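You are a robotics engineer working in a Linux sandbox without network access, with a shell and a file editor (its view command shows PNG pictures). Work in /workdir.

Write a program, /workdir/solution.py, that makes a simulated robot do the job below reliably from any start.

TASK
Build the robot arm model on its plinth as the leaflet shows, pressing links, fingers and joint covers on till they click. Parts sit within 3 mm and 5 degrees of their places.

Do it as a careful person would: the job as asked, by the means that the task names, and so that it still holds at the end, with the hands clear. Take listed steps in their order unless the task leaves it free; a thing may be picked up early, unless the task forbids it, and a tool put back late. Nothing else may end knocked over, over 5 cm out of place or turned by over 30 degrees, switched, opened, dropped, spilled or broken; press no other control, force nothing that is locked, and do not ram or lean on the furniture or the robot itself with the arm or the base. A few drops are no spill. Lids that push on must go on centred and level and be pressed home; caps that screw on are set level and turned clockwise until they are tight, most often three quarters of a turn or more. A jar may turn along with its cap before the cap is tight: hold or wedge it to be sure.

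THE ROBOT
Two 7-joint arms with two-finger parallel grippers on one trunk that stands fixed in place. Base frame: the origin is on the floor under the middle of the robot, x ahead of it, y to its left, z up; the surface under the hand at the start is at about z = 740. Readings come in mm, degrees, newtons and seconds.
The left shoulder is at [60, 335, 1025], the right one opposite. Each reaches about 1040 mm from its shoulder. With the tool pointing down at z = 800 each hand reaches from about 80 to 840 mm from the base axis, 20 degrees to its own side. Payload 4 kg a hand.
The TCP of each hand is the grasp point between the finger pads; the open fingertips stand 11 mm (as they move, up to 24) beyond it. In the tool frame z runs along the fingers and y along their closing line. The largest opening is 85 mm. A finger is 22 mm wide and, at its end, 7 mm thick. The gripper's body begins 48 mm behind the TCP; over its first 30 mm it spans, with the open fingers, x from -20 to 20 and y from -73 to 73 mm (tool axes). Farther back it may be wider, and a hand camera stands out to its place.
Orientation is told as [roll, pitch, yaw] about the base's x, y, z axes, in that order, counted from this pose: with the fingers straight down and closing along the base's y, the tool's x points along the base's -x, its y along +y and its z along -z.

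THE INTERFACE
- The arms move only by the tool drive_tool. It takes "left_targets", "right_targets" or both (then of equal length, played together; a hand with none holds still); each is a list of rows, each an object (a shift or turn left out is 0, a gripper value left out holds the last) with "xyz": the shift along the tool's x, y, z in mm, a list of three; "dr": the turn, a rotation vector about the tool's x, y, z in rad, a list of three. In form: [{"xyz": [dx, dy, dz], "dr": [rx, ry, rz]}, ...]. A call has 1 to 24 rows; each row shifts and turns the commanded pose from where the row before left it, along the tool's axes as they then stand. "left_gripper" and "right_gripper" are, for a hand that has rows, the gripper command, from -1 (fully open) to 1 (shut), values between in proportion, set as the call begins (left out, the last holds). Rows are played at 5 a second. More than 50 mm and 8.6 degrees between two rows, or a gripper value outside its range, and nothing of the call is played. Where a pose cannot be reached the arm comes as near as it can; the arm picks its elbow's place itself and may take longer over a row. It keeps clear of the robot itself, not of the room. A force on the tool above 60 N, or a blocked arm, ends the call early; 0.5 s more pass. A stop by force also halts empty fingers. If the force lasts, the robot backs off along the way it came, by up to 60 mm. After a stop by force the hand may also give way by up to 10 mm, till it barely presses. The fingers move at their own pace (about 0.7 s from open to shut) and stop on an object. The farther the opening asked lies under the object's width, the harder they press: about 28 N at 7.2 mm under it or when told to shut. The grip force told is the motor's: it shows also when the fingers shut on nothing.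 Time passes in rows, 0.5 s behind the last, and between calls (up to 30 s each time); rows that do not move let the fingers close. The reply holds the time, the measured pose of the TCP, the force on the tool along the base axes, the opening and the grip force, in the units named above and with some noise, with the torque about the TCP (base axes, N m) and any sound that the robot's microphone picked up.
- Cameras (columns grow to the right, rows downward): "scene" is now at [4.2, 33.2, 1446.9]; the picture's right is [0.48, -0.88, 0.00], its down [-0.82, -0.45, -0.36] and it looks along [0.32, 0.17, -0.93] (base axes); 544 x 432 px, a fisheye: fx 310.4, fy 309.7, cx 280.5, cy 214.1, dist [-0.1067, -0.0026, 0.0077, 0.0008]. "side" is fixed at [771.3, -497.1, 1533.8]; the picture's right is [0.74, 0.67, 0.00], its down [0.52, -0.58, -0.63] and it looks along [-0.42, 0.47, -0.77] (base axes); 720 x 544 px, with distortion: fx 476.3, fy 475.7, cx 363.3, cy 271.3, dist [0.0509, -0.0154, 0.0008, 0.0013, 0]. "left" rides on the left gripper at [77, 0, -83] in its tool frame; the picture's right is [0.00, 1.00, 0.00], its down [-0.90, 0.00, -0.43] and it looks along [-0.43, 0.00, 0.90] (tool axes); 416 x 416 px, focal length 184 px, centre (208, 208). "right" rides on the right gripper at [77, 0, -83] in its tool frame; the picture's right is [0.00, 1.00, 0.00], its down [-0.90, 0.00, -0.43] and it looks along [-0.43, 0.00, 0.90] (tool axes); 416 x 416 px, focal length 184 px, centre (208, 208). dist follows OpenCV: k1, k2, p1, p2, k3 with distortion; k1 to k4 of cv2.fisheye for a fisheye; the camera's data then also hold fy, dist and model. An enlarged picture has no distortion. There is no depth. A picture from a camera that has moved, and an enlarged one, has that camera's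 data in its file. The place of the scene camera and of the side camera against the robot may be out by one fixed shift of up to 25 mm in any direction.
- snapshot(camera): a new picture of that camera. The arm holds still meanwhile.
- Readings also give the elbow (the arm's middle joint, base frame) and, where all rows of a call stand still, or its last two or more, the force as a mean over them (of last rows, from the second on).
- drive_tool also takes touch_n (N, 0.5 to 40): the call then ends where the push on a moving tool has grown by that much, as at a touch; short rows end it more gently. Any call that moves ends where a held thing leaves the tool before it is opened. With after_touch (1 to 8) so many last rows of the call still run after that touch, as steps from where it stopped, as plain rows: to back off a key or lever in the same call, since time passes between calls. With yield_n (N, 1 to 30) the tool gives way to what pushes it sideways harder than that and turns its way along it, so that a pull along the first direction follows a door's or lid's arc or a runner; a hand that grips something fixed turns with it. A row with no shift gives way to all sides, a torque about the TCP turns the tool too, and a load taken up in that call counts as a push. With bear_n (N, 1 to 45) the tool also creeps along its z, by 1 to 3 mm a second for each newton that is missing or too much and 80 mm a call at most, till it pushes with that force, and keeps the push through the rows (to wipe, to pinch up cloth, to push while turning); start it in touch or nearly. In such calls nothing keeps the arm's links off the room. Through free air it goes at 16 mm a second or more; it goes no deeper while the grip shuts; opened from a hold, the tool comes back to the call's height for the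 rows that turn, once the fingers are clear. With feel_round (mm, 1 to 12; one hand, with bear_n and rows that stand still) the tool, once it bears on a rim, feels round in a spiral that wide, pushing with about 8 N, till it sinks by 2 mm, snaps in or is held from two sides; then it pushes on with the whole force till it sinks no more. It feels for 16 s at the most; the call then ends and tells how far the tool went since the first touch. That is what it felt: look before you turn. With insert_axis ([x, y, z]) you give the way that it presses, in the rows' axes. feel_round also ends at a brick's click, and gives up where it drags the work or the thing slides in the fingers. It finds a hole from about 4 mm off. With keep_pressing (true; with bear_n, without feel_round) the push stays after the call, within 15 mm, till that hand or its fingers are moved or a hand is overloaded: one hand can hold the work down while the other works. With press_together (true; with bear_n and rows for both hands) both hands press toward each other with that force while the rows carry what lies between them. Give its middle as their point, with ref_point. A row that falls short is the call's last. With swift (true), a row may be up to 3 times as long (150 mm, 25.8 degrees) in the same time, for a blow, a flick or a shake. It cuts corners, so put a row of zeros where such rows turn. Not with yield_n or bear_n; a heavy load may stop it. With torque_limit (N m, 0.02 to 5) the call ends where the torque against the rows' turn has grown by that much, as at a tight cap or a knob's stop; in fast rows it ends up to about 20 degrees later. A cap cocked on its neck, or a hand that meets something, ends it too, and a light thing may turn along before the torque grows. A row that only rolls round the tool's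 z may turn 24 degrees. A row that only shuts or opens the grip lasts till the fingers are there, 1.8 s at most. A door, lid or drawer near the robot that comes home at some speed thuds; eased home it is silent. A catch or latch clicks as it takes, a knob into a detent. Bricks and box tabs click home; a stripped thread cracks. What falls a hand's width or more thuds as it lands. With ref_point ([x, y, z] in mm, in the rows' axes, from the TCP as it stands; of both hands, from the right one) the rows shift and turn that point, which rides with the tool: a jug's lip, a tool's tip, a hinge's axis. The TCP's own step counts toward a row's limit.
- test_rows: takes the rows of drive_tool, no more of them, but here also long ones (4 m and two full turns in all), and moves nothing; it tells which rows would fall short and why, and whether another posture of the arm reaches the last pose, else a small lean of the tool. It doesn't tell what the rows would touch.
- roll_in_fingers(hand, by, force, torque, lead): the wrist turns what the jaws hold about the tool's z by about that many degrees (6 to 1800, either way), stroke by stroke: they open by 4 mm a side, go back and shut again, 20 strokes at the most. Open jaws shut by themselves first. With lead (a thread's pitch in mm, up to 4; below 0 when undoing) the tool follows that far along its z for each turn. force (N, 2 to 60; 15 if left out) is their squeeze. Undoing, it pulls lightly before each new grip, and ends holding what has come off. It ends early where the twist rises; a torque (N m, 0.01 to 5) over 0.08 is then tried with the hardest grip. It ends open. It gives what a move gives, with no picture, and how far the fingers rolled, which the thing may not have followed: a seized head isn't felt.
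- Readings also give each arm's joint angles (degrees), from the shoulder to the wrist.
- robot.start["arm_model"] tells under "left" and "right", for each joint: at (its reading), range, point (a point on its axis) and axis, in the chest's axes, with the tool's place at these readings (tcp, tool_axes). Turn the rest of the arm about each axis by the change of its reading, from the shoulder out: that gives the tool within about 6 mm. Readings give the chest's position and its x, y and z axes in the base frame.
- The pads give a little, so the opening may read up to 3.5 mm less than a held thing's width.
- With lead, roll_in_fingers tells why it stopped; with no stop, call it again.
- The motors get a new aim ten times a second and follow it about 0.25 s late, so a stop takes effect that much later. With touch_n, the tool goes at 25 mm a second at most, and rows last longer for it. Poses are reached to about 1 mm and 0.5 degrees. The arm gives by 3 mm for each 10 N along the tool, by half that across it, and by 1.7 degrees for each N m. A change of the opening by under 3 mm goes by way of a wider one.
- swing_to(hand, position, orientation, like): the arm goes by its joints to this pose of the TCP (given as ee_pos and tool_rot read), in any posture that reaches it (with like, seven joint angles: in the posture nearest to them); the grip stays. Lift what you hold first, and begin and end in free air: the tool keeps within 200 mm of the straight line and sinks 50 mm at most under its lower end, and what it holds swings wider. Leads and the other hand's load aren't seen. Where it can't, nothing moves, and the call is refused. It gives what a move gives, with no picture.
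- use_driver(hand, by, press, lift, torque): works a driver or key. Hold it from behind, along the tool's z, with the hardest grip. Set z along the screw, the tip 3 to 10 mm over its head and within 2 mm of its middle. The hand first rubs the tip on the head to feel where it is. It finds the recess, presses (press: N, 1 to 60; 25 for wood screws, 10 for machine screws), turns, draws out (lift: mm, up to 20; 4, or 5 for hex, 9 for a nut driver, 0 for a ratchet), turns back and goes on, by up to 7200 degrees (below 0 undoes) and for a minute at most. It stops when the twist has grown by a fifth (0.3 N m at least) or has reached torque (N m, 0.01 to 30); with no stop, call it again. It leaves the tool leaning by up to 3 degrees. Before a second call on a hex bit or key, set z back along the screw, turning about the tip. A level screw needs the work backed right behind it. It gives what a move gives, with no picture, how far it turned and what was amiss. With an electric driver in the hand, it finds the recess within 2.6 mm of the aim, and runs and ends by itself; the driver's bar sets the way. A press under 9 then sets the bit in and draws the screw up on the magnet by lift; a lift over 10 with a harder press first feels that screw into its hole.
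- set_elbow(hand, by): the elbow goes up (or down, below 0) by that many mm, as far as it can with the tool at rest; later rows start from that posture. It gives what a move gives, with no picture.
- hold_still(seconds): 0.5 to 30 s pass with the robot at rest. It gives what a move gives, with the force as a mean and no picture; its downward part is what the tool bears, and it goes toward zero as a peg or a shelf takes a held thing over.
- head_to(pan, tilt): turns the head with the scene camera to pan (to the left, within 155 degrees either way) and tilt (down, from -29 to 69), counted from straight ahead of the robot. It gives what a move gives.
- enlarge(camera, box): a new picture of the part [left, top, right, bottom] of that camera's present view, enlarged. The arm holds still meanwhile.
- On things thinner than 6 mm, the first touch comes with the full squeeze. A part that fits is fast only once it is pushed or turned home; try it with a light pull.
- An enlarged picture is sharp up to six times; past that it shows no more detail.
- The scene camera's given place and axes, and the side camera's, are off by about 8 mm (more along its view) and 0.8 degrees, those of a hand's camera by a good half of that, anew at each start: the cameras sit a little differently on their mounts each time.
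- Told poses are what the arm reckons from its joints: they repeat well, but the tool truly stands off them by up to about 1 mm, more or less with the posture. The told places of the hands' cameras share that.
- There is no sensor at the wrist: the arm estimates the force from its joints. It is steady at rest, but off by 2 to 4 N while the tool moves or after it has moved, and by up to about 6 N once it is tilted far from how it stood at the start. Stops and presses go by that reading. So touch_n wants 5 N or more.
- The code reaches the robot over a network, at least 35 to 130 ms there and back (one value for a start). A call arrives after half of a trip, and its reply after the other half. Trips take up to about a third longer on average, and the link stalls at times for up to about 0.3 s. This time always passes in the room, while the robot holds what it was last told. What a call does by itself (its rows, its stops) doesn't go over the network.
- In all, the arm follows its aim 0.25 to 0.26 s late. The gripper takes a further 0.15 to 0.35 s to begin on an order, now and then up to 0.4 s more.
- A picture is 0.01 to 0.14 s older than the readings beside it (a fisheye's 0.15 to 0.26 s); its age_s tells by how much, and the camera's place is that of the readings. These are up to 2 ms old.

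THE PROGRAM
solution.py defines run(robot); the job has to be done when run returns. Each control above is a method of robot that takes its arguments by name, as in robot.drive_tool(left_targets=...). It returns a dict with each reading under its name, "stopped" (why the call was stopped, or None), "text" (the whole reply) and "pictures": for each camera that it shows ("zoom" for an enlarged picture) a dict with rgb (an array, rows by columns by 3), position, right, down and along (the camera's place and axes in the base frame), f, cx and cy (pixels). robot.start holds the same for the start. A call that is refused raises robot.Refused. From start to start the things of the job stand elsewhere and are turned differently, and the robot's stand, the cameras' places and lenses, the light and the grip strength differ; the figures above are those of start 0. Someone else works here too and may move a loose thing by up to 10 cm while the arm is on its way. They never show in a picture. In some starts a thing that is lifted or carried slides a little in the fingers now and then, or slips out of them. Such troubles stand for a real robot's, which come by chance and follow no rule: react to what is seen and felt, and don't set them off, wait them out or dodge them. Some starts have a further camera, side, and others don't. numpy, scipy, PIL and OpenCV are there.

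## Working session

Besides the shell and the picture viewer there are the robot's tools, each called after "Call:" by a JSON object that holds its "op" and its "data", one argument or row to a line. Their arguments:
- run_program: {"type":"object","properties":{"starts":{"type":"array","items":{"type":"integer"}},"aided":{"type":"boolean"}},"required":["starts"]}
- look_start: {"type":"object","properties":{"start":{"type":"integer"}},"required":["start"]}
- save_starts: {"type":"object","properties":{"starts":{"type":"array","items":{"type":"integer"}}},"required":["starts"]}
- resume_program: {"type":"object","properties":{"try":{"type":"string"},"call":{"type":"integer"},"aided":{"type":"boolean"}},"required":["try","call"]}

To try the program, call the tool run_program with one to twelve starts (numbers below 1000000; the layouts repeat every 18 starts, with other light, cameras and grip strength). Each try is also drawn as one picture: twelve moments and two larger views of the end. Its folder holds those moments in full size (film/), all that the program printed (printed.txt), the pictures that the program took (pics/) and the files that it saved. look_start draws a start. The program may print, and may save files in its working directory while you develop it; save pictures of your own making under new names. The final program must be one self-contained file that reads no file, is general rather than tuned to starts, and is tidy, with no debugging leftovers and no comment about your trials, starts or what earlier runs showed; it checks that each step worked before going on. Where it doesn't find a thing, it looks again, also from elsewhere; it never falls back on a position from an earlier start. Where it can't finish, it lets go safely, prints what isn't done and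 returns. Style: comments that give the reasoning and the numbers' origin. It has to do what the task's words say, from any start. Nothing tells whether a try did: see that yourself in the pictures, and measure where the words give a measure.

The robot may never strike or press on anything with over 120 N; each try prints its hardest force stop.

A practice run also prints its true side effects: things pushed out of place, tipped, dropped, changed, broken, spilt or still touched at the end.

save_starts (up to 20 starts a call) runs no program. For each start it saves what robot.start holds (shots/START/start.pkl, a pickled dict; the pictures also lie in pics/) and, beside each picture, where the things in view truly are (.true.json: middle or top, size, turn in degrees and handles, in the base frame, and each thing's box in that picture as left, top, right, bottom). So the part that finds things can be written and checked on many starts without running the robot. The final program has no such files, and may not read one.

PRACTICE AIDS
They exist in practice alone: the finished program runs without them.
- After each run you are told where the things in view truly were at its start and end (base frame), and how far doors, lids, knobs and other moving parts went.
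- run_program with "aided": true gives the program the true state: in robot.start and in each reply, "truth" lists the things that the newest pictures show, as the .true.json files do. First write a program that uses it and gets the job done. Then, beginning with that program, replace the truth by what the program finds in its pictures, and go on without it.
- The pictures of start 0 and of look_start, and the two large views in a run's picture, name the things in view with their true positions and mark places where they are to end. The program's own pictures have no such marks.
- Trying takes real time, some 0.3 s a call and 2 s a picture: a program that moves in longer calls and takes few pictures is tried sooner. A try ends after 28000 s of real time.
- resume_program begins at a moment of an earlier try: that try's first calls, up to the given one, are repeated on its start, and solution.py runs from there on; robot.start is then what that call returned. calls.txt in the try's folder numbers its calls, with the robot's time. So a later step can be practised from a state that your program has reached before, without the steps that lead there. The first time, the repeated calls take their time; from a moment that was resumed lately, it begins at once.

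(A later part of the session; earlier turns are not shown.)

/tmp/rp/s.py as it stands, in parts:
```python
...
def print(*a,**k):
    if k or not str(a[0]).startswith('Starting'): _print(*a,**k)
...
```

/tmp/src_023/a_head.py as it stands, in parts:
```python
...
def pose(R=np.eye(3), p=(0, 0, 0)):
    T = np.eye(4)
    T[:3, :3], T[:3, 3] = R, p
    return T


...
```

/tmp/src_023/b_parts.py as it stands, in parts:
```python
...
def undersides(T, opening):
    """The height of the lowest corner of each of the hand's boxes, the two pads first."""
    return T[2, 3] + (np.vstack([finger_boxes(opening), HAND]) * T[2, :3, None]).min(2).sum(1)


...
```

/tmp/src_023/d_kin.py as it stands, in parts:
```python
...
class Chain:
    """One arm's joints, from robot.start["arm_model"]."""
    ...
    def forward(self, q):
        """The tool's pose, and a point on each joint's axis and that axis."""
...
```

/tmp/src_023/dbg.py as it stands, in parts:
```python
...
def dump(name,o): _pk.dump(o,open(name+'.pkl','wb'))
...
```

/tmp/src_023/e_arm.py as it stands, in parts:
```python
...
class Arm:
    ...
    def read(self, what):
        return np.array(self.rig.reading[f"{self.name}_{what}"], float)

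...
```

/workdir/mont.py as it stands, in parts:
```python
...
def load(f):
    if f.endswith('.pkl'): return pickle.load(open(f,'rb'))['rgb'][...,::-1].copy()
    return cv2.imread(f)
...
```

```bash
cd /workdir && python3 - <<'E'
import pickle,numpy as np
np.set_printoptions(precision=0,suppress=True,linewidth=200)
R=pickle.load(open('/workdir/tmp/swings.pkl','rb'))
print(len(R))
out=[]
for r in R:
    d=np.abs(r[5]-r[4]); ex=r[3]-d.max()/20
    out.append(ex)
out=np.array(out)
S=np.array([r[2]=='swing_to' for r in R])
# excess vs J7 travel, for swings that follow a swing
d7=np.array([abs(r[5][6]-r[4][6]) for r in R]); z=np.array([min(r[6][2],r[7][2]) for r in R]); held=np.array([r[9]>15 and r[10]>5 for r in R])
for lo,hi in((0,30),(30,50),(50,80),(80,120),(120,160),(160,400)):
    for zl,zh in((0,830),(830,900),(900,2000)):
        m=S&(d7>=lo)&(d7<hi)&(z>=zl)&(z<zh)
        if m.sum(): print(lo,hi,zl,m.sum(),np.percentile(out[m],[5,50,95,100]).round(2).tolist())
for r,e in zip(R,out):
    if abs(r[5][6]-r[4][6])>125 and min(r[6][2],r[7][2])<900: print(r[0],r[1],r[2][:5],round(e,2),r[4],r[5],np.array(r[6]),np.array(r[7]),r[10])
E
```

```text
6998
0 30 0 313 [0.58, 0.77, 0.93, 1.15]
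0 30 830 788 [0.54, 0.78, 0.94, 10.5]
0 30 900 1359 [0.53, 0.75, 1.64, 11.17]
30 50 0 119 [0.7, 0.81, 0.98, 1.42]
30 50 830 240 [0.67, 0.81, 0.96, 3.3]
30 50 900 271 [0.63, 0.82, 1.08, 2.4]
50 80 0 63 [0.72, 0.81, 0.96, 1.71]
50 80 830 202 [0.72, 0.81, 1.11, 1.8]
50 80 900 289 [0.72, 0.83, 1.49, 3.14]
80 120 0 14 [0.73, 0.85, 1.22, 1.57]
80 120 830 95 [0.73, 0.82, 1.03, 1.38]
80 120 900 304 [0.72, 0.82, 1.01, 1.94]
120 160 0 34 [0.71, 0.85, 1.44, 1.6]
120 160 830 45 [0.73, 0.85, 1.15, 1.25]
120 160 900 45 [0.71, 0.82, 1.04, 3.47]
160 400 830 54 [0.85, 0.99, 1.09, 1.4]
160 400 900 5 [0.98, 1.02, 1.03, 1.03]
020_start12 66 enlar 1.41 [  34.   65.  -40.   48.   52.  107. -152.] [-12.  40. -43.  70.  32.  93. -26.] [515. -19. 882.] [ 542. -292. 1000.] 85.1
020_start12 93 enlar 1.38 [  52.   71.  -41.   31.   64.  107. -128.] [ 23.  60. -52.  70.  66.  70.  10.] [ 493. -127.  882.] [572. -74. 851.] 85.1
020_start12 94 swing 0.93 [ 23.  60. -52.  70.  66.  70.  10.] [ -5.  48. -62. 108.  67.  34. 149.] [572. -74. 851.] [480. -16. 869.] 85.1
020_start12 122 swing 0.97 [-57.  14. -45.  92.  10.  78. 100.] [-52.  35. -41. 107.  -4.  52. -72.] [ 410. -465. 1060.] [ 442. -359.  890.] 85.1
020_start12 147 drive 1.93 [ -3.  65. -43.  74.  36.  97. -24.] [-26.  60. -46.  82.  17.  70. 121.] [ 454. -255.  812.] [ 497. -249.  808.] 52.9
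020_start12 151 drive 1.49 [-26.  60. -46.  75.  17.  76. 123.] [-48.  40. -42.  99.  -1.  55. -77.] [ 523. -271.  825.] [ 485. -358.  890.] 68.8
020_start12 215 swing 0.93 [-55.  13. -42.  93.   9.  78. 102.] [ -47.   35.  -46.  111.   -1.   33. -110.] [ 410. -464. 1060.] [ 511. -314.  890.] 84.9
020_start12 225 enlar 1.13 [ -2.  58. -46.  59.  37.  86.  -7.] [-14.  36. -46. 104.  41.  47. 128.] [ 609. -186.  878.] [ 525. -210.  878.] 84.9
020_start12 303 enlar 5.37 [ 11.  49. -45.  78.  45.  62. 116.] [  14.   73.  -40.   64.   71.  106. -154.] [568. -25. 878.] [ 578. -265.  801.] 84.9
020_start12 332 enlar 1.19 [ -7.  57. -43.  59.  36.  85.  -0.] [-22.  36. -46. 103.  40.  46. 138.] [ 622. -248.  878.] [ 537. -273.  878.] 85.1
020_start12 390 swing 0.98 [-56.  14. -44.  92.  10.  78. 101.] [-54.  36. -44. 107.  -3.  39. -99.] [ 410. -465. 1060.] [ 509. -384.  890.] 85.1
020_start12 404 enlar 2.36 [-24.  34. -45. 106.  39.  45. 139.] [ -28.   48.  -41.   91.   23.   50. -110.] [ 523. -281.  878.] [ 566. -304.  830.] 85.1
020_start12 432 enlar 1.13 [ -8.  60. -47.  56.  40.  88.   0.] [-23.  38. -46. 101.  40.  47. 140.] [ 634. -257.  878.] [ 549. -282.  878.] 85.1
020_start15 66 enlar 1.24 [  40.   33.  -42.  120.   59.   67. -151.] [ -9.  24. -45. 106.  35.  73. -26.] [321. -81. 882.] [ 413. -280.  957.] 85.1
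020_start15 139 enlar 3.71 [ 10.  47. -46.  81.  44.  62. 116.] [-16.  66. -43.  70.  -4.  60. -66.] [547.  26. 886.] [590.  93. 818.] 85.1
020_start15 208 drive 1.38 [  6.  51. -46.  89.  24.  65. 120.] [-31.  25. -43. 123. -17.  35. -85.] [408.  55. 833.] [382. 179. 896.] 53.6
020_start15 300 swing 0.93 [-56.  14. -45.  92.  10.  78. 100.] [ -24.   11.  -45.  138.   -2.   31. -109.] [ 410. -465. 1060.] [ 279. -213.  878.] 85.1
020_start15 312 enlar 7.24 [ 54.  23. -45. 129.  42.  61.  21.] [ 64.  68. -46. 117.  59.  96. 158.] [ 181. -103.  890.] [ 222. -130.  799.] 85.1
020_start15 358 swing 0.82 [-57.  14. -46.  92.  10.  78. 100.] [-40.  14. -42. 134.   0.  36. -91.] [ 410. -465. 1060.] [ 312. -297.  878.] 85.1
020_start15 414 swing 1.0 [-57.  14. -46.  92.  10.  78. 100.] [-17.  60. -42.  54.  11.  84. -72.] [ 410. -465. 1060.] [ 627. -234.  890.] 85.1
020_start2 84 enlar 1.03 [ 66.  69. -41.  37.  61.  96.  61.] [  67.   69.  -39.   36.   66.   98. -119.] [ 347. -267.  867.] [ 369. -255.  882.] 85.1
020_start2 124 swing 0.97 [-58.  14. -47.  92.  11.  78. 100.] [-50.  45. -41.  90.   3.  61. -75.] [ 410. -464. 1060.] [ 508. -414.  883.] 85.1
020_start2 154 swing 0.94 [-57.  14. -45.  92.  10.  78. 101.] [-32.  61. -42.  54.  14.  90. -58.] [ 410. -465. 1060.] [ 604. -401.  883.] 85.1
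020_start2 192 enlar 1.13 [ -6.  62. -45.  50.  40.  89.   3.] [-21.  42. -46.  95.  41.  50. 140.] [ 658. -258.  870.] [ 576. -272.  870.] 84.8
020_start2 255 enlar 9.37 [  8.  30. -45. 114.  43.  45. 100.] [-24.  58. -43.  95.  -5.  51. -68.] [395.  90. 873.] [469. 136. 816.] 85.1
020_start2 261 drive 2.14 [-20.  57. -43.  99.  -8.  45. -70.] [-16.  74. -46.  71.   2.  84. 126.] [450.  94. 810.] [444. 124. 810.] 38.0
021_start11 121 enlar 2.17 [ 14.  58. -61.  82.  51.  71. 108.] [ -7.  32. -43. 126.  25.  48. -29.] [452. -38. 847.] [281. 228. 834.] 26.4
021_start11 169 enlar 1.24 [ -40.   28.  -46.  130.   36.   35. -103.] [-25.  27. -44. 134.  58.  40.  44.] [359. 359. 834.] [360. 362. 835.] 64.0
021_start11 191 enlar 4.52 [-56.  14. -43.  92.   9.  78. 101.] [-87.  20. -41. 133. -18.  40. -58.] [ 410.  465. 1060.] [288. 430. 881.] 0.0
021_start11 276 enlar 4.97 [-56.  13. -43.  93.   9.  77. 102.] [-50.  46. -42.  89.   4.  61. -77.] [ 410.  465. 1060.] [519. 411. 881.] 0.0
021_start13 166 enlar 4.37 [-55.  13. -42.  92.   9.  78. 102.] [-26.  28. -45. 120. -12.  33. -94.] [ 410.  465. 1060.] [401. 143. 898.] 0.0
021_start13 198 swing 0.97 [-56.  13. -43.  92.   9.  78. 102.] [  -7.   40.  -47.  111.   21.   40. -105.] [ 410.  465. 1060.] [384.  97. 836.] 85.3
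021_start13 205 drive 1.69 [  -6.   42.  -44.  113.   22.   36. -106.] [-26.  58. -45. 112. -10.  39.  20.] [384.  98. 810.] [363. 109. 805.] 51.7
021_start13 206 swing 0.72 [-26.  58. -45. 112. -10.  39.  20.] [-45.  72. -45. 112. -43.  42. 148.] [363. 109. 805.] [451. 138. 849.] 51.7
021_start13 276 swing 1.6 [-28.  74. -41.  90. -44.  52. 117.] [-18.  62. -42.  87.  -4.  56. -17.] [545.  68. 840.] [481. 107. 802.] 57.3
021_start13 277 swing 0.8 [-18.  62. -42.  87.  -4.  56. -17.] [  -8.   50.  -40.   84.   35.   60. -151.] [481. 107. 802.] [578. 196. 835.] 57.3
021_start13 306 enlar 4.82 [-56.  14. -44.  92.  10.  78. 101.] [-42.  32. -41. 111.  -8.  47. -79.] [ 410.  465. 1060.] [444. 280. 898.] 0.0
021_start13 320 enlar 2.75 [ -3.  26. -46. 118.  38.  42. 113.] [ -2.  36. -42. 113.  35.  44. -76.] [407. 151. 886.] [406. 150. 836.] 84.8
021_start13 408 enlar 4.42 [-55.  13. -43.  92.   9.  78. 101.] [ -13.   40.  -42.   98.   14.   30. -148.] [ 410. -465. 1061.] [ 581. -101.  896.] 0.0
021_start13 417 enlar 2.69 [ 12.  65. -41.  36.  27.  86. -94.] [ 32.  52. -47.  65.  62.  85.  70.] [666. -35. 885.] [537.  66. 946.] 85.3
021_start13 466 enlar 1.54 [-23.  63. -45.  71.  -2.  75. 112.] [ 20.  52. -40.  40.  43.  83. -45.] [ 544. -163.  866.] [ 680.    0. 1018.] 85.3
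021_start13 477 enlar 0.96 [-16.  60. -44.  56.  12.  82. -76.] [-35.  55. -46.  93. -12.  46. 101.] [ 621. -208.  897.] [ 560. -184.  866.] 85.3
021_start13 498 enlar 1.34 [ -7.  40. -46.  67.  18.  97. 145.] [   8.   37.  -19.   88.    8.   48. -148.] [ 489. -190. 1018.] [ 557. -112.  885.] 85.3
021_start13 563 enlar 1.31 [-34.  44. -61.  71.  31. 102. 158.] [-44.  41. -41.  95.  -1.  56. -80.] [ 490. -380. 1018.] [ 510. -342.  897.] 85.3
021_start13 612 enlar 1.16 [   5.   71.  -18.   35.   49.  108. -134.] [-26.  62. -42.  46.  36.  92.  -4.] [ 640. -408.  866.] [ 644. -479.  885.] 85.3
021_start13 714 enlar 1.11 [   4.   71.  -19.   35.   50.  108. -134.] [-27.  62. -43.  45.  37.  93.  -3.] [ 640. -415.  866.] [ 645. -486.  885.] 85.3
021_start13 812 enlar 3.99 [-56.  14. -44.  92.  10.  78. 101.] [ -23.   36.  -19.   91.    7.   47. -148.] [ 410. -465. 1060.] [ 589. -391.  885.] 85.3
021_start13 857 enlar 1.39 [ -7.  40. -45.  67.  18.  97. 145.] [-38.  41. -40.  90.  18.  59. -95.] [ 490. -190. 1018.] [ 538. -399.  885.] 85.3
021_start13 907 enlar 4.28 [-56.  14. -43.  92.  10.  78. 101.] [ -23.   36.  -20.   92.    7.   46. -148.] [ 410. -464. 1060.] [ 588. -390.  885.] 85.3
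021_start13 952 enlar 1.52 [ -7.  40. -46.  67.  18.  97. 145.] [-38.  41. -40.  90.  18.  59. -95.] [ 490. -190. 1019.] [ 538. -400.  885.] 85.3
021_start13 1002 enlar 4.82 [-56.  14. -43.  92.   9.  78. 101.] [ -23.   36.  -20.   91.    8.   47. -148.] [ 410. -465. 1060.] [ 588. -391.  885.] 85.3
021_start13 1047 enlar 1.59 [ -7.  40. -46.  67.  18.  97. 145.] [-39.  41. -41.  90.  18.  59. -95.] [ 489. -190. 1018.] [ 538. -400.  885.] 85.3
021_start14 92 enlar 1.17 [  52.   61.  -40.   58.   66.   89. -122.] [ 34.  50. -41.  82.  59.  56.  14.] [ 441. -171.  882.] [ 474. -136.  858.] 85.3
021_start14 93 swing 1.01 [ 34.  50. -41.  82.  59.  56.  14.] [ 13.  41. -45. 105.  54.  25. 150.] [ 474. -136.  858.] [447. -80. 868.] 85.3
021_start14 143 enlar 4.5 [-56.  14. -43.  92.  10.  78. 101.] [-38.  38. -45. 104.  -2.  47. -89.] [ 410.  465. 1060.] [486. 256. 895.] 68.0
021_start14 157 enlar 2.88 [ -1.  29. -45. 112.  39.  45. 113.] [ -4.  54. -44.  80.  26.  70. -56.] [430. 130. 886.] [506. 133. 835.] 84.7
021_start14 182 enlar 4.82 [-56.  14. -44.  92.  10.  78. 101.] [-24.  28. -46. 119. -10.  32. -98.] [ 410.  466. 1060.] [402. 134. 895.] 0.0
021_start14 264 swing 0.99 [-55.  13. -42.  93.   9.  78. 102.] [ -10.   33.  -42.  122.   12.   32. -102.] [ 410.  465. 1060.] [351. 138. 836.] 60.9
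021_start14 291 enlar 4.97 [-57.  14. -44.  92.  10.  78. 101.] [ -23.   37.  -43.  104.   -2.   41. -102.] [ 410.  466. 1060.] [486. 149. 896.] 0.0
021_start14 397 enlar 4.92 [-57.  14. -44.  93.  10.  78. 101.] [ -14.   47.  -41.   82.    4.   52. -107.] [ 410.  465. 1060.] [588. 121. 896.] 0.0
021_start14 448 enlar 1.37 [ 13.  61. -43.  46.  31.  89. -43.] [  8.  41. -46.  94.  42.  56. 110.] [595.  42. 886.] [492.  48. 886.] 85.3
021_start14 462 enlar 1.58 [  3.  49. -44.  88.  39.  59.   0.] [ -6.  67. -76.  86.  65.  79. 163.] [515.  88. 832.] [518.  82. 834.] 55.8
021_start14 623 swing 0.93 [-56.  14. -43.  92.   9.  78. 102.] [-23.  41. -42.  96.   1.  60. -74.] [ 410. -465. 1060.] [ 462. -184.  895.] 34.3
021_start14 753 swing 1.31 [-39.  60. -47. 112. -47.  39. 140.] [-25.  44. -32. 114. -18.  38.   6.] [ 469. -104.  894.] [ 405. -182.  814.] 0.0
021_start14 754 swing 0.8 [-25.  44. -32. 114. -18.  38.   6.] [ -10.   29.  -16.  116.   13.   37. -128.] [ 405. -182.  814.] [ 441. -311.  836.] 0.0
021_start14 768 enlar 1.2 [  -9.   28.  -23.  118.   18.   37. -139.] [-56.  14. -44.  92.  10.  78. 101.] [ 420. -276.  836.] [ 410. -465. 1060.] 42.2
021_start14 828 enlar 3.55 [-75.  20. -46. 126.  27.  33. 160.] [-44.  31. -33. 117.  39.  54.   1.] [ 340. -539.  882.] [ 343. -516.  849.] 84.7
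021_start14 829 swing 0.8 [-44.  31. -33. 117.  39.  54.   1.] [ -10.   41.  -16.  108.   49.   73. -157.] [ 343. -516.  849.] [ 385. -516.  865.] 84.7
021_start14 836 enlar 0.95 [ -86.   21.  -40.  123.   11.   35. -141.] [-35.  21. -45. 130.  53.  54.  42.] [ 298. -586.  883.] [ 343. -463.  895.] 84.7
021_start16 53 enlar 0.9 [ 34.  66. -42.  44.  60.  94.  56.] [  35.   67.  -43.   43.   67.   98. -124.] [588.  39. 868.] [600.  19. 882.] 85.3
021_start16 232 enlar 4.65 [-55.  13. -42.  93.   9.  78. 102.] [-48.  28. -42. 119. -12.  44. -71.] [ 410.  465. 1060.] [397. 296. 892.] 0.0
021_start16 246 enlar 6.16 [ -5.  19. -45. 129.  35.  35. 113.] [  -5.   40.  -41.  104.   26.   56. -115.] [353. 181. 879.] [412. 175. 837.] 85.3
021_start16 257 enlar 1.18 [ -20.   38.  -46.  113.   38.   45. -114.] [-13.  38. -44. 114.  54.  52.  48.] [446. 252. 833.] [461. 286. 835.] 61.2
021_start16 363 enlar 1.53 [ -4.  52. -47.  85.  41.  61. -31.] [  3.  61. -46.  60.  41.  73. 156.] [552. 139. 833.] [641. 108. 835.] 49.3
021_start16 418 enlar 1.17 [-11.  45. -44.  97.  38.  54. -58.] [-57.  14. -45.  93.  10.  78. 100.] [ 519. -200.  831.] [ 410. -465. 1060.] 77.2
021_start16 450 enlar 4.87 [-57.  14. -45.  93.  10.  78. 100.] [-39.  41. -46. 100.   3.  49. -90.] [ 410. -465. 1060.] [ 508. -271.  885.] 77.2
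021_start16 460 enlar 2.12 [  2.  54. -47.  71.  36.  80. -18.] [ -6.  26. -45. 107.  32.  50. 126.] [ 544. -125.  873.] [ 458. -154.  924.] 85.3
021_start16 548 enlar 4.93 [-55.  13. -42.  93.   9.  78. 102.] [-29.  28. -45. 121. -12.  33. -92.] [ 410.  465. 1059.] [402. 164. 892.] 0.0
021_start16 566 swing 0.7 [ 31.  39. -43. 126.  72.  60. -32.] [  43.   50.  -45.  139.  104.   76. -158.] [354. 111. 828.] [347.  50. 816.] 85.3
021_start16 675 swing 1.25 [-30.  60. -47. 111. -56.  35. 142.] [-27.  54. -45. 100. -10.  47.  11.] [483. -42. 895.] [ 465. -123.  845.] 0.0
021_start16 676 swing 0.75 [-27.  54. -45. 100. -10.  47.  11.] [ -22.   48.  -41.   88.   35.   57. -120.] [ 465. -123.  845.] [ 573. -318.  836.] 0.0
021_start16 688 enlar 1.17 [ -12.   44.  -43.   97.   36.   53. -136.] [-56.  14. -44.  92.  10.  78. 100.] [ 520. -215.  836.] [ 410. -464. 1059.] 34.3
021_start16 718 enlar 4.39 [-56.  14. -43.  92.   9.  78. 101.] [-44.  28. -42. 121. -14.  41. -75.] [ 410.  465. 1059.] [395. 259. 892.] 0.0
021_start16 735 enlar 2.19 [  1.  22. -46. 126.  38.  38. 105.] [  -2.   34.  -40.  115.   33.   43. -135.] [350. 144. 879.] [402. 155. 836.] 85.3
021_start16 834 enlar 3.34 [-56.  14. -44.  93.  10.  78. 100.] [ -9.  44. -43.  93.   2.  54. -87.] [ 410. -464. 1059.] [458. -67. 885.] 42.2
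021_start16 927 enlar 3.86 [-37.  41. -45. 136. -55.  22. 143.] [ -3.  36. -32. 124. -20.  31.  -2.] [342. 134. 860.] [304.  89. 827.] 85.3
021_start16 928 swing 0.78 [ -3.  36. -32. 124. -20.  31.  -2.] [  30.   31.  -19.  112.   15.   39. -148.] [304.  89. 827.] [345.  53. 835.] 85.3
021_start16 1033 enlar 0.98 [  13.   70.    4.   36.   30.  104. -131.] [ -2.  65. -41.  43.  52. 103.  36.] [ 631. -377.  860.] [ 650. -332.  885.] 85.3
021_start16 1075 swing 0.73 [-19.  20. -30.  98.   7.  60. -26.] [  16.   27.  -17.  102.    4.   43. -154.] [ 490. -287.  981.] [463. -82. 899.] 85.3
021_start17 141 enlar 2.22 [ 19.  64. -59.  63.  51.  78. 110.] [ 14.  40. -45. 109.  27.  58. -36.] [518. -76. 847.] [295.  92. 835.] 26.4
021_start17 273 enlar 1.64 [  6.  37. -45. 113.  36.  45. -74.] [  1.  45. -46.  98.  39.  54. 115.] [374.  96. 837.] [470. 101. 835.] 49.2
021_start17 328 enlar 1.37 [-14.  42. -43. 103.  37.  50. -84.] [-56.  14. -44.  93.  10.  78. 101.] [ 495. -225.  831.] [ 410. -465. 1060.] 76.8
021_start17 474 swing 0.95 [-55.  13. -42.  92.   9.  78. 102.] [-42.  24. -44. 129. -19.  35. -73.] [ 410. -465. 1060.] [ 352. -226.  886.] 0.0
021_start17 526 enlar 5.45 [-55.  13. -42.  92.   9.  78. 101.] [-39.  20. -42. 134. -26.  34. -70.] [ 410. -465. 1060.] [ 324. -210.  887.] 85.2
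021_start17 753 swing 0.8 [-20.  19. -29. 100.   6.  59. -25.] [  14.   25.  -18.  107.    4.   41. -153.] [ 480. -288.  978.] [446. -96. 899.] 85.2
021_start17 815 enlar 3.48 [-55.  13. -42.  92.   9.  78. 102.] [  -5.   53.  -17.   60.    2.   43. -153.] [ 410. -465. 1060.] [ 801. -236.  886.] 85.2
021_start17 818 enlar 1.3 [  -5.   53.  -17.   60.    2.   43. -153.] [-20.  75. -46.  38.   2.  55.  71.] [ 801. -236.  886.] [ 856. -241.  853.] 85.2
021_start3 121 swing 1.01 [-56.  14. -44.  92.   9.  78. 101.] [-12.  32. -44. 119.  33.  42. -47.] [ 410.  465. 1060.] [393. 203. 846.] 85.3
021_start3 166 enlar 5.79 [-55.  14. -43.  92.   9.  78. 101.] [-31.  28. -45. 119. -11.  36. -91.] [ 410.  465. 1060.] [406. 174. 896.] 0.0
< truncated lines 118-240 >
...-39.] [-57.  14. -45.  92.  10.  78. 100.] [284. 322. 824.] [ 410.  465. 1060.] 64.3
022_start17 196 enlar 4.58 [-57.  14. -45.  92.  10.  78. 100.] [-63.  36. -42. 105.  -1.  58. -64.] [ 410.  465. 1060.] [408. 437. 891.] 64.3
022_start17 205 enlar 1.13 [  9.  38. -43. 104.  43.  77.  19.] [-39.  15. -47. 134.  25.  29. 152.] [404. 203. 891.] [363. 322. 878.] 85.2
022_start17 208 enlar 2.13 [-39.  15. -47. 134.  25.  29. 152.] [-30.  37. -44. 115.  24.  54. -39.] [363. 322. 878.] [367. 313. 836.] 85.2
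022_start17 306 enlar 1.27 [-14.  42. -43. 103.  37.  50. -84.] [-56.  14. -44.  92.  10.  78. 101.] [ 495. -225.  831.] [ 410. -465. 1060.] 76.8
022_start17 559 swing 1.2 [-33.  78. -44.  92. -54.  60. 147.] [-26.  56. -43. 105. -15.  48.   9.] [553.  85. 906.] [401. 114. 837.] 40.8
022_start17 560 swing 0.85 [-26.  56. -43. 105. -15.  48.   9.] [ -18.   34.  -42.  118.   24.   36. -128.] [401. 114. 837.] [416. 212. 836.] 40.8
022_start3 121 swing 1.04 [-56.  14. -45.  92.  10.  78. 100.] [-12.  32. -45. 119.  33.  42. -47.] [ 410.  465. 1060.] [392. 203. 846.] 85.3
022_start3 132 drive 1.07 [-10.  33. -43. 120.  34.  41. -48.] [-57.  14. -45.  92.  10.  78. 101.] [392. 203. 836.] [ 410.  465. 1060.] 26.0
022_start3 467 swing 1.08 [-35.  58. -47. 121. -63.  33. 154.] [-27.  44. -33. 117. -24.  36.  11.] [429. -64. 896.] [ 401. -174.  820.] 0.0
022_start3 468 swing 0.86 [-27.  44. -33. 117. -24.  36.  11.] [ -17.   30.  -16.  113.   12.   39. -130.] [ 401. -174.  820.] [ 454. -365.  836.] 0.0
022_start3 480 enlar 1.27 [  -7.   28.  -21.  119.   16.   36. -148.] [-56.  14. -44.  92.  10.  78. 101.] [ 420. -275.  836.] [ 410. -465. 1060.] 42.0
022_start3 534 enlar 3.36 [-55.  13. -43.  92.   9.  78. 101.] [ -51.   14.  -40.  133.    0.   34. -108.] [ 410. -465. 1060.] [ 333. -364.  878.] 85.3
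022_start3 548 enlar 3.7 [-26.  10. -46. 139.  28.  31. 106.] [-30.  27. -42. 129.  32.  34. -68.] [ 314. -292.  878.] [ 360. -321.  836.] 85.3
022_start3 561 enlar 1.27 [-30.  29. -47. 127.  36.  37. -76.] [-56.  14. -44.  93.  10.  78. 101.] [ 370. -300.  837.] [ 410. -465. 1059.] 42.0
022_start3 596 enlar 3.21 [-56.  13. -43.  93.   9.  78. 101.] [ -51.   12.  -48.  138.    0.   31. -116.] [ 410. -465. 1060.] [ 310. -319.  878.] 85.3
022_start3 641 enlar 5.49 [-56.  13. -43.  92.  10.  78. 101.] [-58.  31. -42. 115.  -6.  50. -67.] [ 410. -465. 1060.] [ 389. -367.  888.] 85.3
022_start3 685 enlar 5.54 [-56.  13. -43.  93.   9.  78. 102.] [-58.  33. -42. 112.  -4.  52. -68.] [ 410. -465. 1060.] [ 402. -380.  888.] 85.3
023_start12 66 enlar 1.61 [  34.   65.  -40.   47.   52.  107. -152.] [-12.  40. -43.  70.  31.  92. -26.] [516. -18. 882.] [ 542. -292. 1000.] 85.1
023_start12 93 enlar 1.18 [  52.   71.  -41.   31.   64.  107. -128.] [ 23.  60. -52.  69.  66.  70.  10.] [ 493. -127.  883.] [572. -75. 850.] 85.1
023_start12 94 swing 0.93 [ 23.  60. -52.  69.  66.  70.  10.] [ -5.  48. -62. 107.  66.  34. 150.] [572. -75. 850.] [481. -17. 868.] 85.1
023_start12 270 swing 1.02 [-30.  63. -47.  92. -40.  45. 124.] [-20.  57. -44.  89.   6.  59.  -8.] [574. -72. 909.] [ 477. -152.  818.] 0.0
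023_start12 271 swing 0.81 [-20.  57. -44.  89.   6.  59.  -8.] [ -10.   51.  -40.   85.   52.   72. -139.] [ 477. -152.  818.] [ 575. -326.  835.] 0.0
023_start12 279 drive 1.06 [  -8.   50.  -42.   82.   50.   76. -138.] [-57.  14. -45.  92.  10.  78. 101.] [ 579. -306.  866.] [ 410. -465. 1060.] 0.0
023_start18 133 enlar 1.63 [ 17.  64. -58.  62.  51.  78. 113.] [  37.   62.  -19.   48.   10.   59. -154.] [538. -56. 846.] [ 564. -202.  835.] 26.4
023_start18 362 enlar 1.12 [ -20.   48.  -46.   97.   26.   37. -141.] [-57.  14. -45.  92.  10.  78. 101.] [ 572. -171.  838.] [ 410. -465. 1060.] 34.0
023_start18 400 enlar 0.92 [  3.  59. -45.  57.  37.  87. -11.] [ -7.  37. -45. 103.  43.  48. 121.] [ 598. -138.  875.] [ 515. -164.  875.] 85.2
023_start18 429 enlar 3.73 [-56.  14. -44.  92.   9.  78. 101.] [ -40.   32.  -42.  114.   -6.   28. -110.] [ 410. -465. 1060.] [ 507. -272.  887.] 0.0
023_start18 439 enlar 1.08 [  3.  60. -46.  56.  38.  88. -10.] [ -8.  37. -45. 102.  43.  48. 122.] [ 604. -144.  875.] [ 520. -169.  875.] 85.2
023_start18 458 drive 0.97 [-22.  58. -46.  77.  17.  62.  94.] [ -41.   34.  -43.  113.   -5.   29. -111.] [ 585. -211.  829.] [ 511. -275.  887.] 68.8
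023_start18 468 enlar 0.88 [  3.  60. -46.  55.  37.  88. -10.] [ -8.  38. -45. 102.  42.  48. 123.] [ 607. -148.  876.] [ 524. -173.  876.] 84.8
023_start18 592 enlar 4.08 [-57.  14. -45.  92.  10.  78. 101.] [-29.  31. -44. 116.  -8.  36. -93.] [ 410.  465. 1060.] [427. 174. 889.] 0.0
023_start18 658 enlar 3.65 [-56.  14. -43.  92.   9.  78. 102.] [-20.  39. -45. 102.   0.  53. -79.] [ 410.  466. 1060.] [427. 140. 889.] 0.0
023_start18 776 swing 0.76 [-14.  26. -45. 116.  56.  72. -28.] [  28.   38.  -45.  139.  102.   66. -157.] [435. 391. 948.] [406. 100. 870.] 85.2
023_start18 806 drive 1.37 [   4.   47.  -39.   96.   36.   51. -148.] [ -6.  46. -38.  96.  36.  50.   0.] [486. 104. 811.] [523. 192. 811.] 25.9
023_start18 807 swing 0.77 [ -6.  46. -38.  96.  36.  50.   0.] [  1.  56. -40.  73.  37.  63. 147.] [523. 192. 811.] [605. 131. 811.] 25.6
023_start18 829 enlar 2.5 [-54.  13. -41.  92.   9.  78. 102.] [-25.  45. -42.  89.   2.  51. -98.] [ 410.  465. 1060.] [565. 198. 890.] 84.8
023_start18 857 drive 0.9 [-19.  43. -47. 102.  14.  29. -57.] [-55.  14. -43.  92.  10.  78. 101.] [548. 106. 875.] [ 410.  465. 1060.] 0.0
023_start18 876 enlar 2.62 [-56.  14. -43.  92.   9.  78. 101.] [-25.  48. -41.  83.   4.  55. -96.] [ 409.  466. 1060.] [594. 221. 890.] 85.2
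023_start18 924 enlar 2.66 [-55.  13. -42.  93.   9.  78. 102.] [ -38.   38.  -45.  105.    5.   33. -121.] [ 410.  465. 1059.] [552. 270. 889.] 85.2
023_start18 938 enlar 3.45 [ -7.  42. -46.  93.  42.  54. 126.] [  -4.   58.  -47.   70.   41.   69. -133.] [559. 160. 881.] [622. 155. 836.] 85.2
023_start18 945 drive 1.1 [  -3.   59.  -45.   71.   42.   66. -134.] [ -4.  59. -45.  71.  42.  66.   6.] [622. 155. 812.] [625. 165. 812.] 25.9
023_start18 998 drive 3.16 [  39.   54.  -20.   69.   19.   60. -151.] [ 46.  46. -20.  86.  18.  51.   2.] [ 457. -121.  811.] [ 346. -116.  812.] 31.9
023_start18 1024 enlar 2.87 [-55.  13. -42.  93.   9.  77. 102.] [-15.  35. -42. 108.  -5.  48. -79.] [ 410.  465. 1059.] [391. 112. 890.] 85.2
023_start18 1101 enlar 2.63 [-54.  13. -41.  92.   9.  78. 102.] [-39.  28. -44. 121. -12.  38. -81.] [ 410.  465. 1060.] [398. 229. 889.] 85.2
023_start18 1123 drive 1.84 [-16.  74. -47.  78.   0.  80. 125.] [ -6.  64. -43.  81.   7.  77. -52.] [408. 109. 809.] [398. 101. 809.] 31.9
023_start18 1158 drive 1.11 [ -4.  47. -47. 100.  22.  57. 110.] [-42.  26. -46. 126. -14.  36. -79.] [391. 108. 833.] [369. 228. 889.] 48.0
023_start18 1173 enlar 3.65 [ 12.  21. -46. 125.  37.  40.  96.] [  24.   29.  -18.  115.   15.   38. -141.] [311. 102. 881.] [367.  99. 835.] 84.8
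023_start18 1230 enlar 2.66 [-57.  14. -45.  92.  10.  78. 101.] [-43.  38. -42. 103.  -2.  50. -82.] [ 410.  465. 1060.] [482. 306. 890.] 85.2
023_start18 1243 enlar 3.7 [ -9.  27. -46. 118.  38.  41. 118.] [  -7.   42.  -40.  100.   34.   51. -138.] [425. 180. 880.] [497. 184. 836.] 85.2
023_start18 1250 drive 1.35 [  -6.   44.  -39.  101.   36.   48. -140.] [  5.  56. -37.  73.  34.  62.  -5.] [497. 184. 811.] [597. 102. 811.] 31.9
023_start19 116 enlar 1.7 [ 14.  60. -50.  65.  44.  73. 119.] [ 13.  48. -42.  92.  24.  64. -49.] [559. -15. 847.] [376.  38. 836.] 26.4
023_start19 315 enlar 4.81 [-56.  14. -43.  93.   9.  78. 101.] [-24.  29. -45. 121. -10.  31. -96.] [ 410. -465. 1060.] [ 398. -139.  886.] 0.0
023_start19 498 swing 1.05 [-47.  76. -45. 103. -47.  62. 148.] [-20.  52. -31. 110. -17.  50.  13.] [485. 161. 926.] [354. 153. 806.] 35.3
023_start19 499 swing 0.88 [-20.  52. -31. 110. -17.  50.  13.] [   6.   28.  -18.  117.   14.   37. -124.] [354. 153. 806.] [408. 203. 836.] 35.3
023_start19 507 drive 1.35 [   8.   31.  -16.  119.   16.   32. -126.] [  6.  52. -18.  73.  17.  58. 146.] [409. 204. 811.] [622. 172. 810.] 31.9
023_start19 574 enlar 1.07 [ -22.   63.  -41.   44.   23.   58. -150.] [-30.  67. -45.  58.  14.  29.  40.] [830. 374. 901.] [875. 359. 874.] 85.2
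023_start19 580 swing 0.81 [-37.  40. -42.  67.  18.  68. -25.] [ -20.   65.  -41.   42.   24.   58. -151.] [ 654. -445. 1017.] [ 844. -363.  886.] 0.0
023_start19 594 enlar 4.76 [-14.  61. -45.  56.  53.  53. 151.] [ -23.   67.  -40.   37.   22.   61. -146.] [ 829. -302.  885.] [ 845. -410.  886.] 85.2
023_start19 608 enlar 3.87 [-19.  61. -46.  56.  51.  52. 156.] [ -24.   69.  -40.   30.   21.   66. -140.] [ 830. -349.  886.] [ 846. -452.  886.] 85.2
023_start19 623 enlar 3.66 [-26.  66. -60.  55.  64.  58. 156.] [ -25.   71.  -39.   25.   19.   69. -137.] [ 830. -390.  886.] [ 846. -485.  886.] 85.2
023_start19 630 enlar 1.02 [-11.  67. -41.  57.  90.  50. -82.] [ -9.  66. -43.  42.  60.  65. 126.] [ 890. -392.  863.] [ 849. -362.  886.] 85.2
023_start19 636 enlar 3.77 [-28.  68. -63.  53.  64.  59. 160.] [-13.  72. -40.  44.  81.  46. -64.] [ 831. -423.  886.] [ 930. -454.  851.] 85.2
023_start19 699 enlar 4.05 [-12.  39. -45.  95.  39.  53. 132.] [  -8.   52.  -40.   79.   35.   62. -128.] [558. 199. 891.] [597. 201. 836.] 85.2
023_start19 706 drive 1.96 [  -7.   54.  -40.   80.   37.   59. -130.] [ -3.  56. -39.  75.  36.  61.   9.] [597. 201. 809.] [612. 173. 809.] 31.9
023_start25 86 enlar 1.05 [ 28.  40. -45. 106.  70.  55.  68.] [ 14.  33. -43. 119.  92.  30. -97.] [427. -32. 870.] [460.  -8. 884.] 85.1
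023_start25 132 enlar 1.25 [ 10.  44. -46. 106.  64.  57.  58.] [ -5.  52. -46.  85.  24.  63. -74.] [479. 106. 836.] [491. 113. 834.] 67.7
023_start25 157 enlar 4.48 [-56.  14. -43.  92.   9.  78. 102.] [-26.  38. -44. 106.  -2.  40. -99.] [ 410.  465. 1060.] [486. 164. 884.] 0.0
023_start25 192 swing 0.82 [-55.  13. -42.  92.   9.  78. 101.] [-29.  40. -45. 102.   1.  43. -98.] [ 410.  464. 1060.] [504. 190. 885.] 85.1
023_start25 228 swing 0.92 [-56.  13. -43.  93.   9.  78. 101.] [-40.  40. -46. 102.   1.  48. -88.] [ 410.  465. 1060.] [494. 273. 885.] 85.1
023_start25 480 swing 0.87 [ 18.  30. -43.  71.  20.  86. -25.] [  54.   66.  -16.   34.   15.   80. -151.] [ 420.   -0. 1059.] [ 420. -261.  836.] 27.1
023_start25 504 enlar 4.51 [-57.  14. -45.  92.  10.  78. 100.] [-52.  33. -42. 112.  -6.  49. -72.] [ 410. -465. 1060.] [ 421. -341.  889.] 34.0
023_start25 524 swing 0.77 [ 18.  31. -43.  71.  20.  86. -23.] [  49.   58.  -18.   53.   17.   71. -150.] [ 420.   -0. 1060.] [ 422. -205.  836.] 0.0
023_start25 531 drive 5.58 [  49.   60.  -19.   55.   18.   68. -150.] [ 45.  49. -19.  79.  18.  54.   0.] [ 421. -206.  811.] [ 377. -134.  811.] 18.2
023_start25 592 drive 6.43 [  38.   72.  -40.   32.   38.   83. -118.] [ 36.  54. -39.  78.  36.  60.  20.] [ 544. -175.  810.] [ 377. -134.  811.] 26.1
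023_start25 619 enlar 2.86 [-56.  13. -43.  93.   9.  78. 102.] [-45.  26. -42. 124. -16.  39. -73.] [ 410. -466. 1060.] [ 377. -257.  889.] 85.1
023_start25 645 drive 5.75 [  46.   49.  -18.   79.   17.   54. -158.] [ 46.  60. -20.  55.  19.  68. 155.] [ 376. -134.  811.] [ 437. -194.  811.] 26.1
023_start25 719 enlar 2.98 [-55.  14. -43.  92.   9.  78. 102.] [ -11.   56.  -42.   64.    8.   61. -107.] [ 410. -465. 1060.] [ 662. -120.  889.] 0.0
023_start25 739 drive 1.12 [  19.   72.  -40.   33.   38.   82. -130.] [ 15.  72. -38.  34.  37.  82.  14.] [676.   6. 810.] [697.  52. 810.] 32.0
023_start25 776 swing 0.83 [ 18.  30. -43.  71.  20.  86.  -3.] [  41.   70.  -41.   34.   34.   76. -153.] [ 420.    0. 1060.] [ 497. -248.  836.] 40.9
023_start25 783 drive 8.45 [  41.   71.  -41.   37.   35.   74. -153.] [ 35.  60. -39.  65.  34.  60.   6.] [ 497. -248.  812.] [ 437. -194.  810.] 38.0
023_start29 109 swing 0.8 [-19.  29. -30.  87.  13.  67. -27.] [  14.   46.  -21.   82.   18.   56. -157.] [535. 316. 967.] [549.  91. 836.] 85.1
023_start29 121 enlar 1.57 [   8.   45.  -20.   83.   17.   55. -151.] [  6.  45. -46.  94.  37.  57.  38.] [570. 150. 836.] [465.  64. 846.] 48.1
023_start29 168 enlar 1.71 [ 14.  63. -59.  66.  51.  77. 113.] [ -5.  40. -42. 110.  27.  58. -29.] [537. -36. 846.] [364. 196. 835.] 26.5
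023_start29 472 swing 1.02 [-28.  59. -46. 117. -68.  32. 154.] [-16.  48. -33. 108. -26.  40.   8.] [448. -24. 894.] [429. -93. 825.] 0.0
023_start29 473 swing 0.86 [-16.  48. -33. 108. -26.  40.   8.] [  -2.   37.  -17.   98.   14.   47. -136.] [429. -93. 825.] [ 524. -253.  836.] 0.0
023_start29 491 swing 0.84 [ 19.  31. -42.  70.  20.  86. -24.] [  45.   72.  -41.   26.   39.   87. -151.] [ 420.   -0. 1061.] [ 494. -226.  836.] 27.1
023_start29 542 swing 1.02 [-45.  75. -44. 107. -50.  60. 152.] [-24.  62. -43.  95.  -7.  61.   9.] [466. 140. 926.] [406. 131. 820.] 35.2
023_start29 543 swing 0.82 [-24.  62. -43.  95.  -7.  61.   9.] [  -2.   50.  -40.   82.   35.   61. -135.] [406. 131. 820.] [569. 151. 836.] 35.2
023_start29 550 drive 1.19 [  -2.   52.  -40.   83.   37.   58. -136.] [ -4.  56. -38.  73.  36.  63.   8.] [569. 150. 811.] [623. 186. 811.] 32.0
023_start3 121 swing 0.98 [-56.  14. -44.  92.  10.  78. 100.] [-12.  32. -45. 119.  34.  42. -48.] [ 410.  465. 1060.] [392. 203. 846.] 85.3
023_start3 309 enlar 5.33 [-56.  13. -43.  92.   9.  78. 101.] [-29.  21. -42. 128. -23.  33. -80.] [ 410.  465. 1060.] [355. 172. 896.] 0.0
023_start3 337 enlar 1.21 [  3.  40. -47. 110.  40.  48. 121.] [  4.  39. -45. 110.  38.  46. -57.] [394. 100. 832.] [394. 100. 831.] 77.3
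023_start3 508 swing 0.93 [-35.  58. -47. 121. -62.  34. 153.] [-35.  48. -45. 116. -13.  40.  20.] [429. -64. 895.] [ 380. -164.  844.] 0.0
023_start3 509 swing 0.92 [-35.  48. -45. 116. -13.  40.  20.] [ -33.   36.  -40.  112.   33.   44. -112.] [ 380. -164.  844.] [ 454. -363.  836.] 0.0
023_start3 522 enlar 1.25 [ -23.   34.  -45.  118.   36.   42. -130.] [-56.  14. -43.  93.  10.  78. 101.] [ 420. -275.  835.] [ 410. -465. 1059.] 42.0
023_start3 525 swing 0.9 [ 18.  31. -43.  71.  20.  86. -26.] [  56.   69.  -17.   28.   16.   84. -154.] [ 420.   -0. 1059.] [ 420. -274.  834.] 27.3
023_start3 576 swing 1.15 [-36.  53. -47. 117. -56.  40. 142.] [-17.  46. -33. 106. -20.  44.  -3.] [446. -77. 931.] [ 431. -118.  836.] 0.0
023_start3 577 swing 0.86 [-17.  46. -33. 106. -20.  44.  -3.] [   3.   39.  -18.   95.   15.   48. -147.] [ 431. -118.  836.] [ 534. -212.  835.] 0.0
023_start3 589 enlar 1.44 [   2.   39.  -21.   97.   18.   48. -152.] [-29.  26. -35.  95.  15.  63. -27.] [ 520. -200.  836.] [ 501. -356.  956.] 48.1
023_start3 593 swing 0.85 [ 19.  30. -42.  71.  20.  86. -23.] [  41.   72.  -44.   28.   42.   87. -150.] [ 420.    0. 1060.] [ 521. -199.  835.] 35.3
023_start3 656 swing 0.8 [  42.   52.  -20.   73.   14.   50. -148.] [ 46.  43. -19.  94.  14.  38.   8.] [ 420. -175.  812.] [ 324. -134.  812.] 38.0
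```

```bash
cd /workdir && cat lib.py | head -30; cat > tmp/sw2.py <<'E'
import pickle,glob,numpy as np
exec(''.join(open('src/'+f).read() for f in('a_head.py','b_parts.py','d_kin.py')))
np.set_printoptions(precision=0,suppress=True,linewidth=200)
out=[]
for p in sorted(glob.glob('runs/02[0-3]_*/rec.pkl')):
    with open(p,'rb') as f:
        k=-1
        while True:
            try: c,a,r=pickle.load(f)
            except EOFError: break
            if c=='start':
                ch={h:Chain(r['arm_model'][h],pose(np.array(r['chest axes']).T,r['chest position'])) for h in('left','right')}
            if c=='swing_to':
                h=a['hand']; q0=np.array(last[h+'_joint angles']); q1=np.array(a['like'])
                low=[undersides(ch[h].forward(q)[0],last[h+'_grip_width']).min()-740 for q in np.linspace(q0,q1,9)]
                ex=-1 if isinstance(r,str) else r['time']-last['time']-np.abs(np.array(r[h+'_joint angles'])-q0).max()/20
                out.append((p[5:-8],k+1,prev=='swing_to',ex,min(low),min(low[0],low[-1]),np.abs(q1-q0).max(),last[h+'_gripper_force']>15 and last[h+'_grip_width']>5,q0,q1))
            if isinstance(r,str): continue
            k+=1
            if 'time' in r: last=r
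            prev=c
pickle.dump(out,open('tmp/sw2.pkl','wb'))
E
python3 tmp/sw2.py; python3 - <<'E'
import pickle,numpy as np
np.set_printoptions(precision=0,suppress=True,linewidth=200)
O=pickle.load(open('/workdir/tmp/sw2.pkl','rb'))
for o in O:
    if (o[3]==-1 and o[0]!='022_start3') or (o[0],o[1]) in(('023_start18',1123),('022_start3',713)): print(o[0],o[1],round(o[3],2),'low',round(o[4]),round(o[5]),round(o[6]),o[7],o[8],o[9])
print()
L=sorted([o for o in O if o[4]<o[5]-3 and o[4]<45],key=lambda o:o[4])
for o in L[:25]: print(o[0],o[1],o[2],round(o[3],2),'low',round(o[4]),round(o[5]),round(o[6]),o[7])
print(np.histogram([o[4] for o in O],[-50,10,20,30,40,50,60,80,100,2000])[0])
E
```

```text
import glob
exec(''.join(open(f).read() for f in sorted(glob.glob('/workdir/src/[a-y]_*.py'))))
import pickle,time
from mont import mont
np.set_printoptions(precision=2,suppress=True,linewidth=170)
def mkview(d,err=None): return View(d,d['err'] if err is None else err,d['hidden'])
def overlay(v,T,k,around=(),reach=0.6):
    im=(255*(v.rgb[...,::-1]/255)**.7).astype(np.uint8).copy(); S=2
    im=cv2.resize(im,None,fx=S,fy=S,interpolation=cv2.INTER_CUBIC)
    pts,_=rim_points(v,T,k,around)
    for u in v.project(apply(T,pts)): cv2.circle(im,tuple(np.round((u*S+.5)*16).astype(int).tolist()),24,(0,0,255),-1,cv2.LINE_AA,4)
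    p,n,e,_=match(v,T,k,reach,around)
    if len(p):
      r=np.sum((v.project(apply(T,p))-e)*n,1)
      for u,x in zip(e,r): cv2.circle(im,tuple(np.round((u*S+.5)*16).astype(int).tolist()),20,(0,255,255) if abs(x)<1 else (255,0,255),-1,cv2.LINE_AA,4)
    return im
NAMES={"model plinth":PLINTH,"shoulder post":POST,"upper arm link":UPPER,"forearm link":FORE,"gripper body":BODY,"gripper finger":FINGER,"large joint cover":LARGE,"medium joint cover":MEDIUM,"small joint cover":SMALL}
def truth_things(truth):
    return [Thing(NAMES[t['name']],shift(t['centre'][0],t['centre'][1],740)@turn(Z,t['yaw'])@shift(-NAMES[t['name']].middle*(1,1,0))) for t in truth if t['name'] in NAMES]
def draw(v,things,im=None,col=(0,0,255)):
    im=v.rgb[...,::-1].astype(np.uint8).copy() if im is None else im
    for t in things:
        for p in t.pieces(): cv2.polylines(im,[cv2.convexHull(np.round(v.project(p)).astype(np.int32))],True,col,1)
    return im
import json
def loadpic(f):
    f=f[:-4] if f.endswith('.png') else f
    d=json.load(open(f+'.json')); d['rgb']=cv2.imread(f+'.png')[...,::-1].copy(); return d
def log(*a): print(*a)
def check(*a): return ''
020_start12 114 -1 low 45 45 74 True [ 24.  57. -42.  98. 120.  20. -88.] [ 45.  68. -44.  68. 104.  60. -14.]
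020_start15 293 -1 low 37 40 22 True [ 62.  74. -42.  33.  39. 104.  47.] [ 66.  73. -45.  49.  60. 105.  25.]
020_start15 407 -1 low 32 47 217 True [  4.  73. -46.  70. -20.  40. 124.] [ 10.  72. -45.  50.   7.  64. -93.]
020_start2 147 -1 low 26 44 164 True [ 50.  71. -41.  42.  63.  63. -81.] [ 52.  75. -45.  47.  90.  71.  83.]
021_start3 370 -1 low 52 63 236 True [  -1.   38.  -41.  111.   34.   44. -125.] [ 29.  42. -45. 123.  77.  77. 111.]
021_start3 545 -1 low 28 44 175 True [  38.   65.  -58.  119.  100.   96. -156.] [ 49.  57. -45. 118.  94.  85.  19.]
022_start3 713 -1 low 104 104 32 True [ -26.   67.  -42.   91.  -39.   88. -150.] [ -41.   86.  -45.  123.  -67.   58. -140.]
023_start18 1123 1.84 low 33 45 179 True [-16.  74. -47.  78.   0.  80. 125.] [ -7.  65. -45.  81.   9.  77. -53.]

022_start14 126 False 1.88 low 21 36 106 True
020_start12 303 False 5.37 low 21 46 272 False
022_start3 265 True 0.79 low 22 26 56 False
023_start3 234 True 0.81 low 22 27 55 False
021_start13 205 False 1.69 low 22 27 127 True
021_start14 164 False 1.81 low 23 43 114 True
021_start3 284 True 0.89 low 23 28 56 False
023_start25 139 False 1.55 low 23 36 113 True
021_start17 148 False 1.92 low 24 36 95 True
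020_start12 147 False 1.93 low 26 45 146 True
021_start3 232 False 1.27 low 26 38 84 True
020_start2 147 False -1 low 26 44 164 True
023_start19 499 True 0.88 low 27 31 138 False
021_start14 368 True 0.78 low 27 32 43 False
022_start15 544 True 0.78 low 27 40 143 False
022_start3 231 False 1.17 low 27 39 85 True
022_start13 552 True 0.81 low 27 31 80 True
022_start14 213 True 0.81 low 27 32 43 False
021_start16 863 True 0.7 low 27 35 33 True
021_start3 545 False -1 low 28 44 175 True
022_start15 233 True 0.84 low 28 33 42 False
023_start29 323 True 0.91 low 28 35 34 True
021_start3 1264 True 1.04 low 28 39 28 True
023_start18 1154 True 0.78 low 29 33 43 True
023_start19 684 True 0.87 low 29 36 37 False
[   0    2   60  172  648  149  567  522 4921]
```

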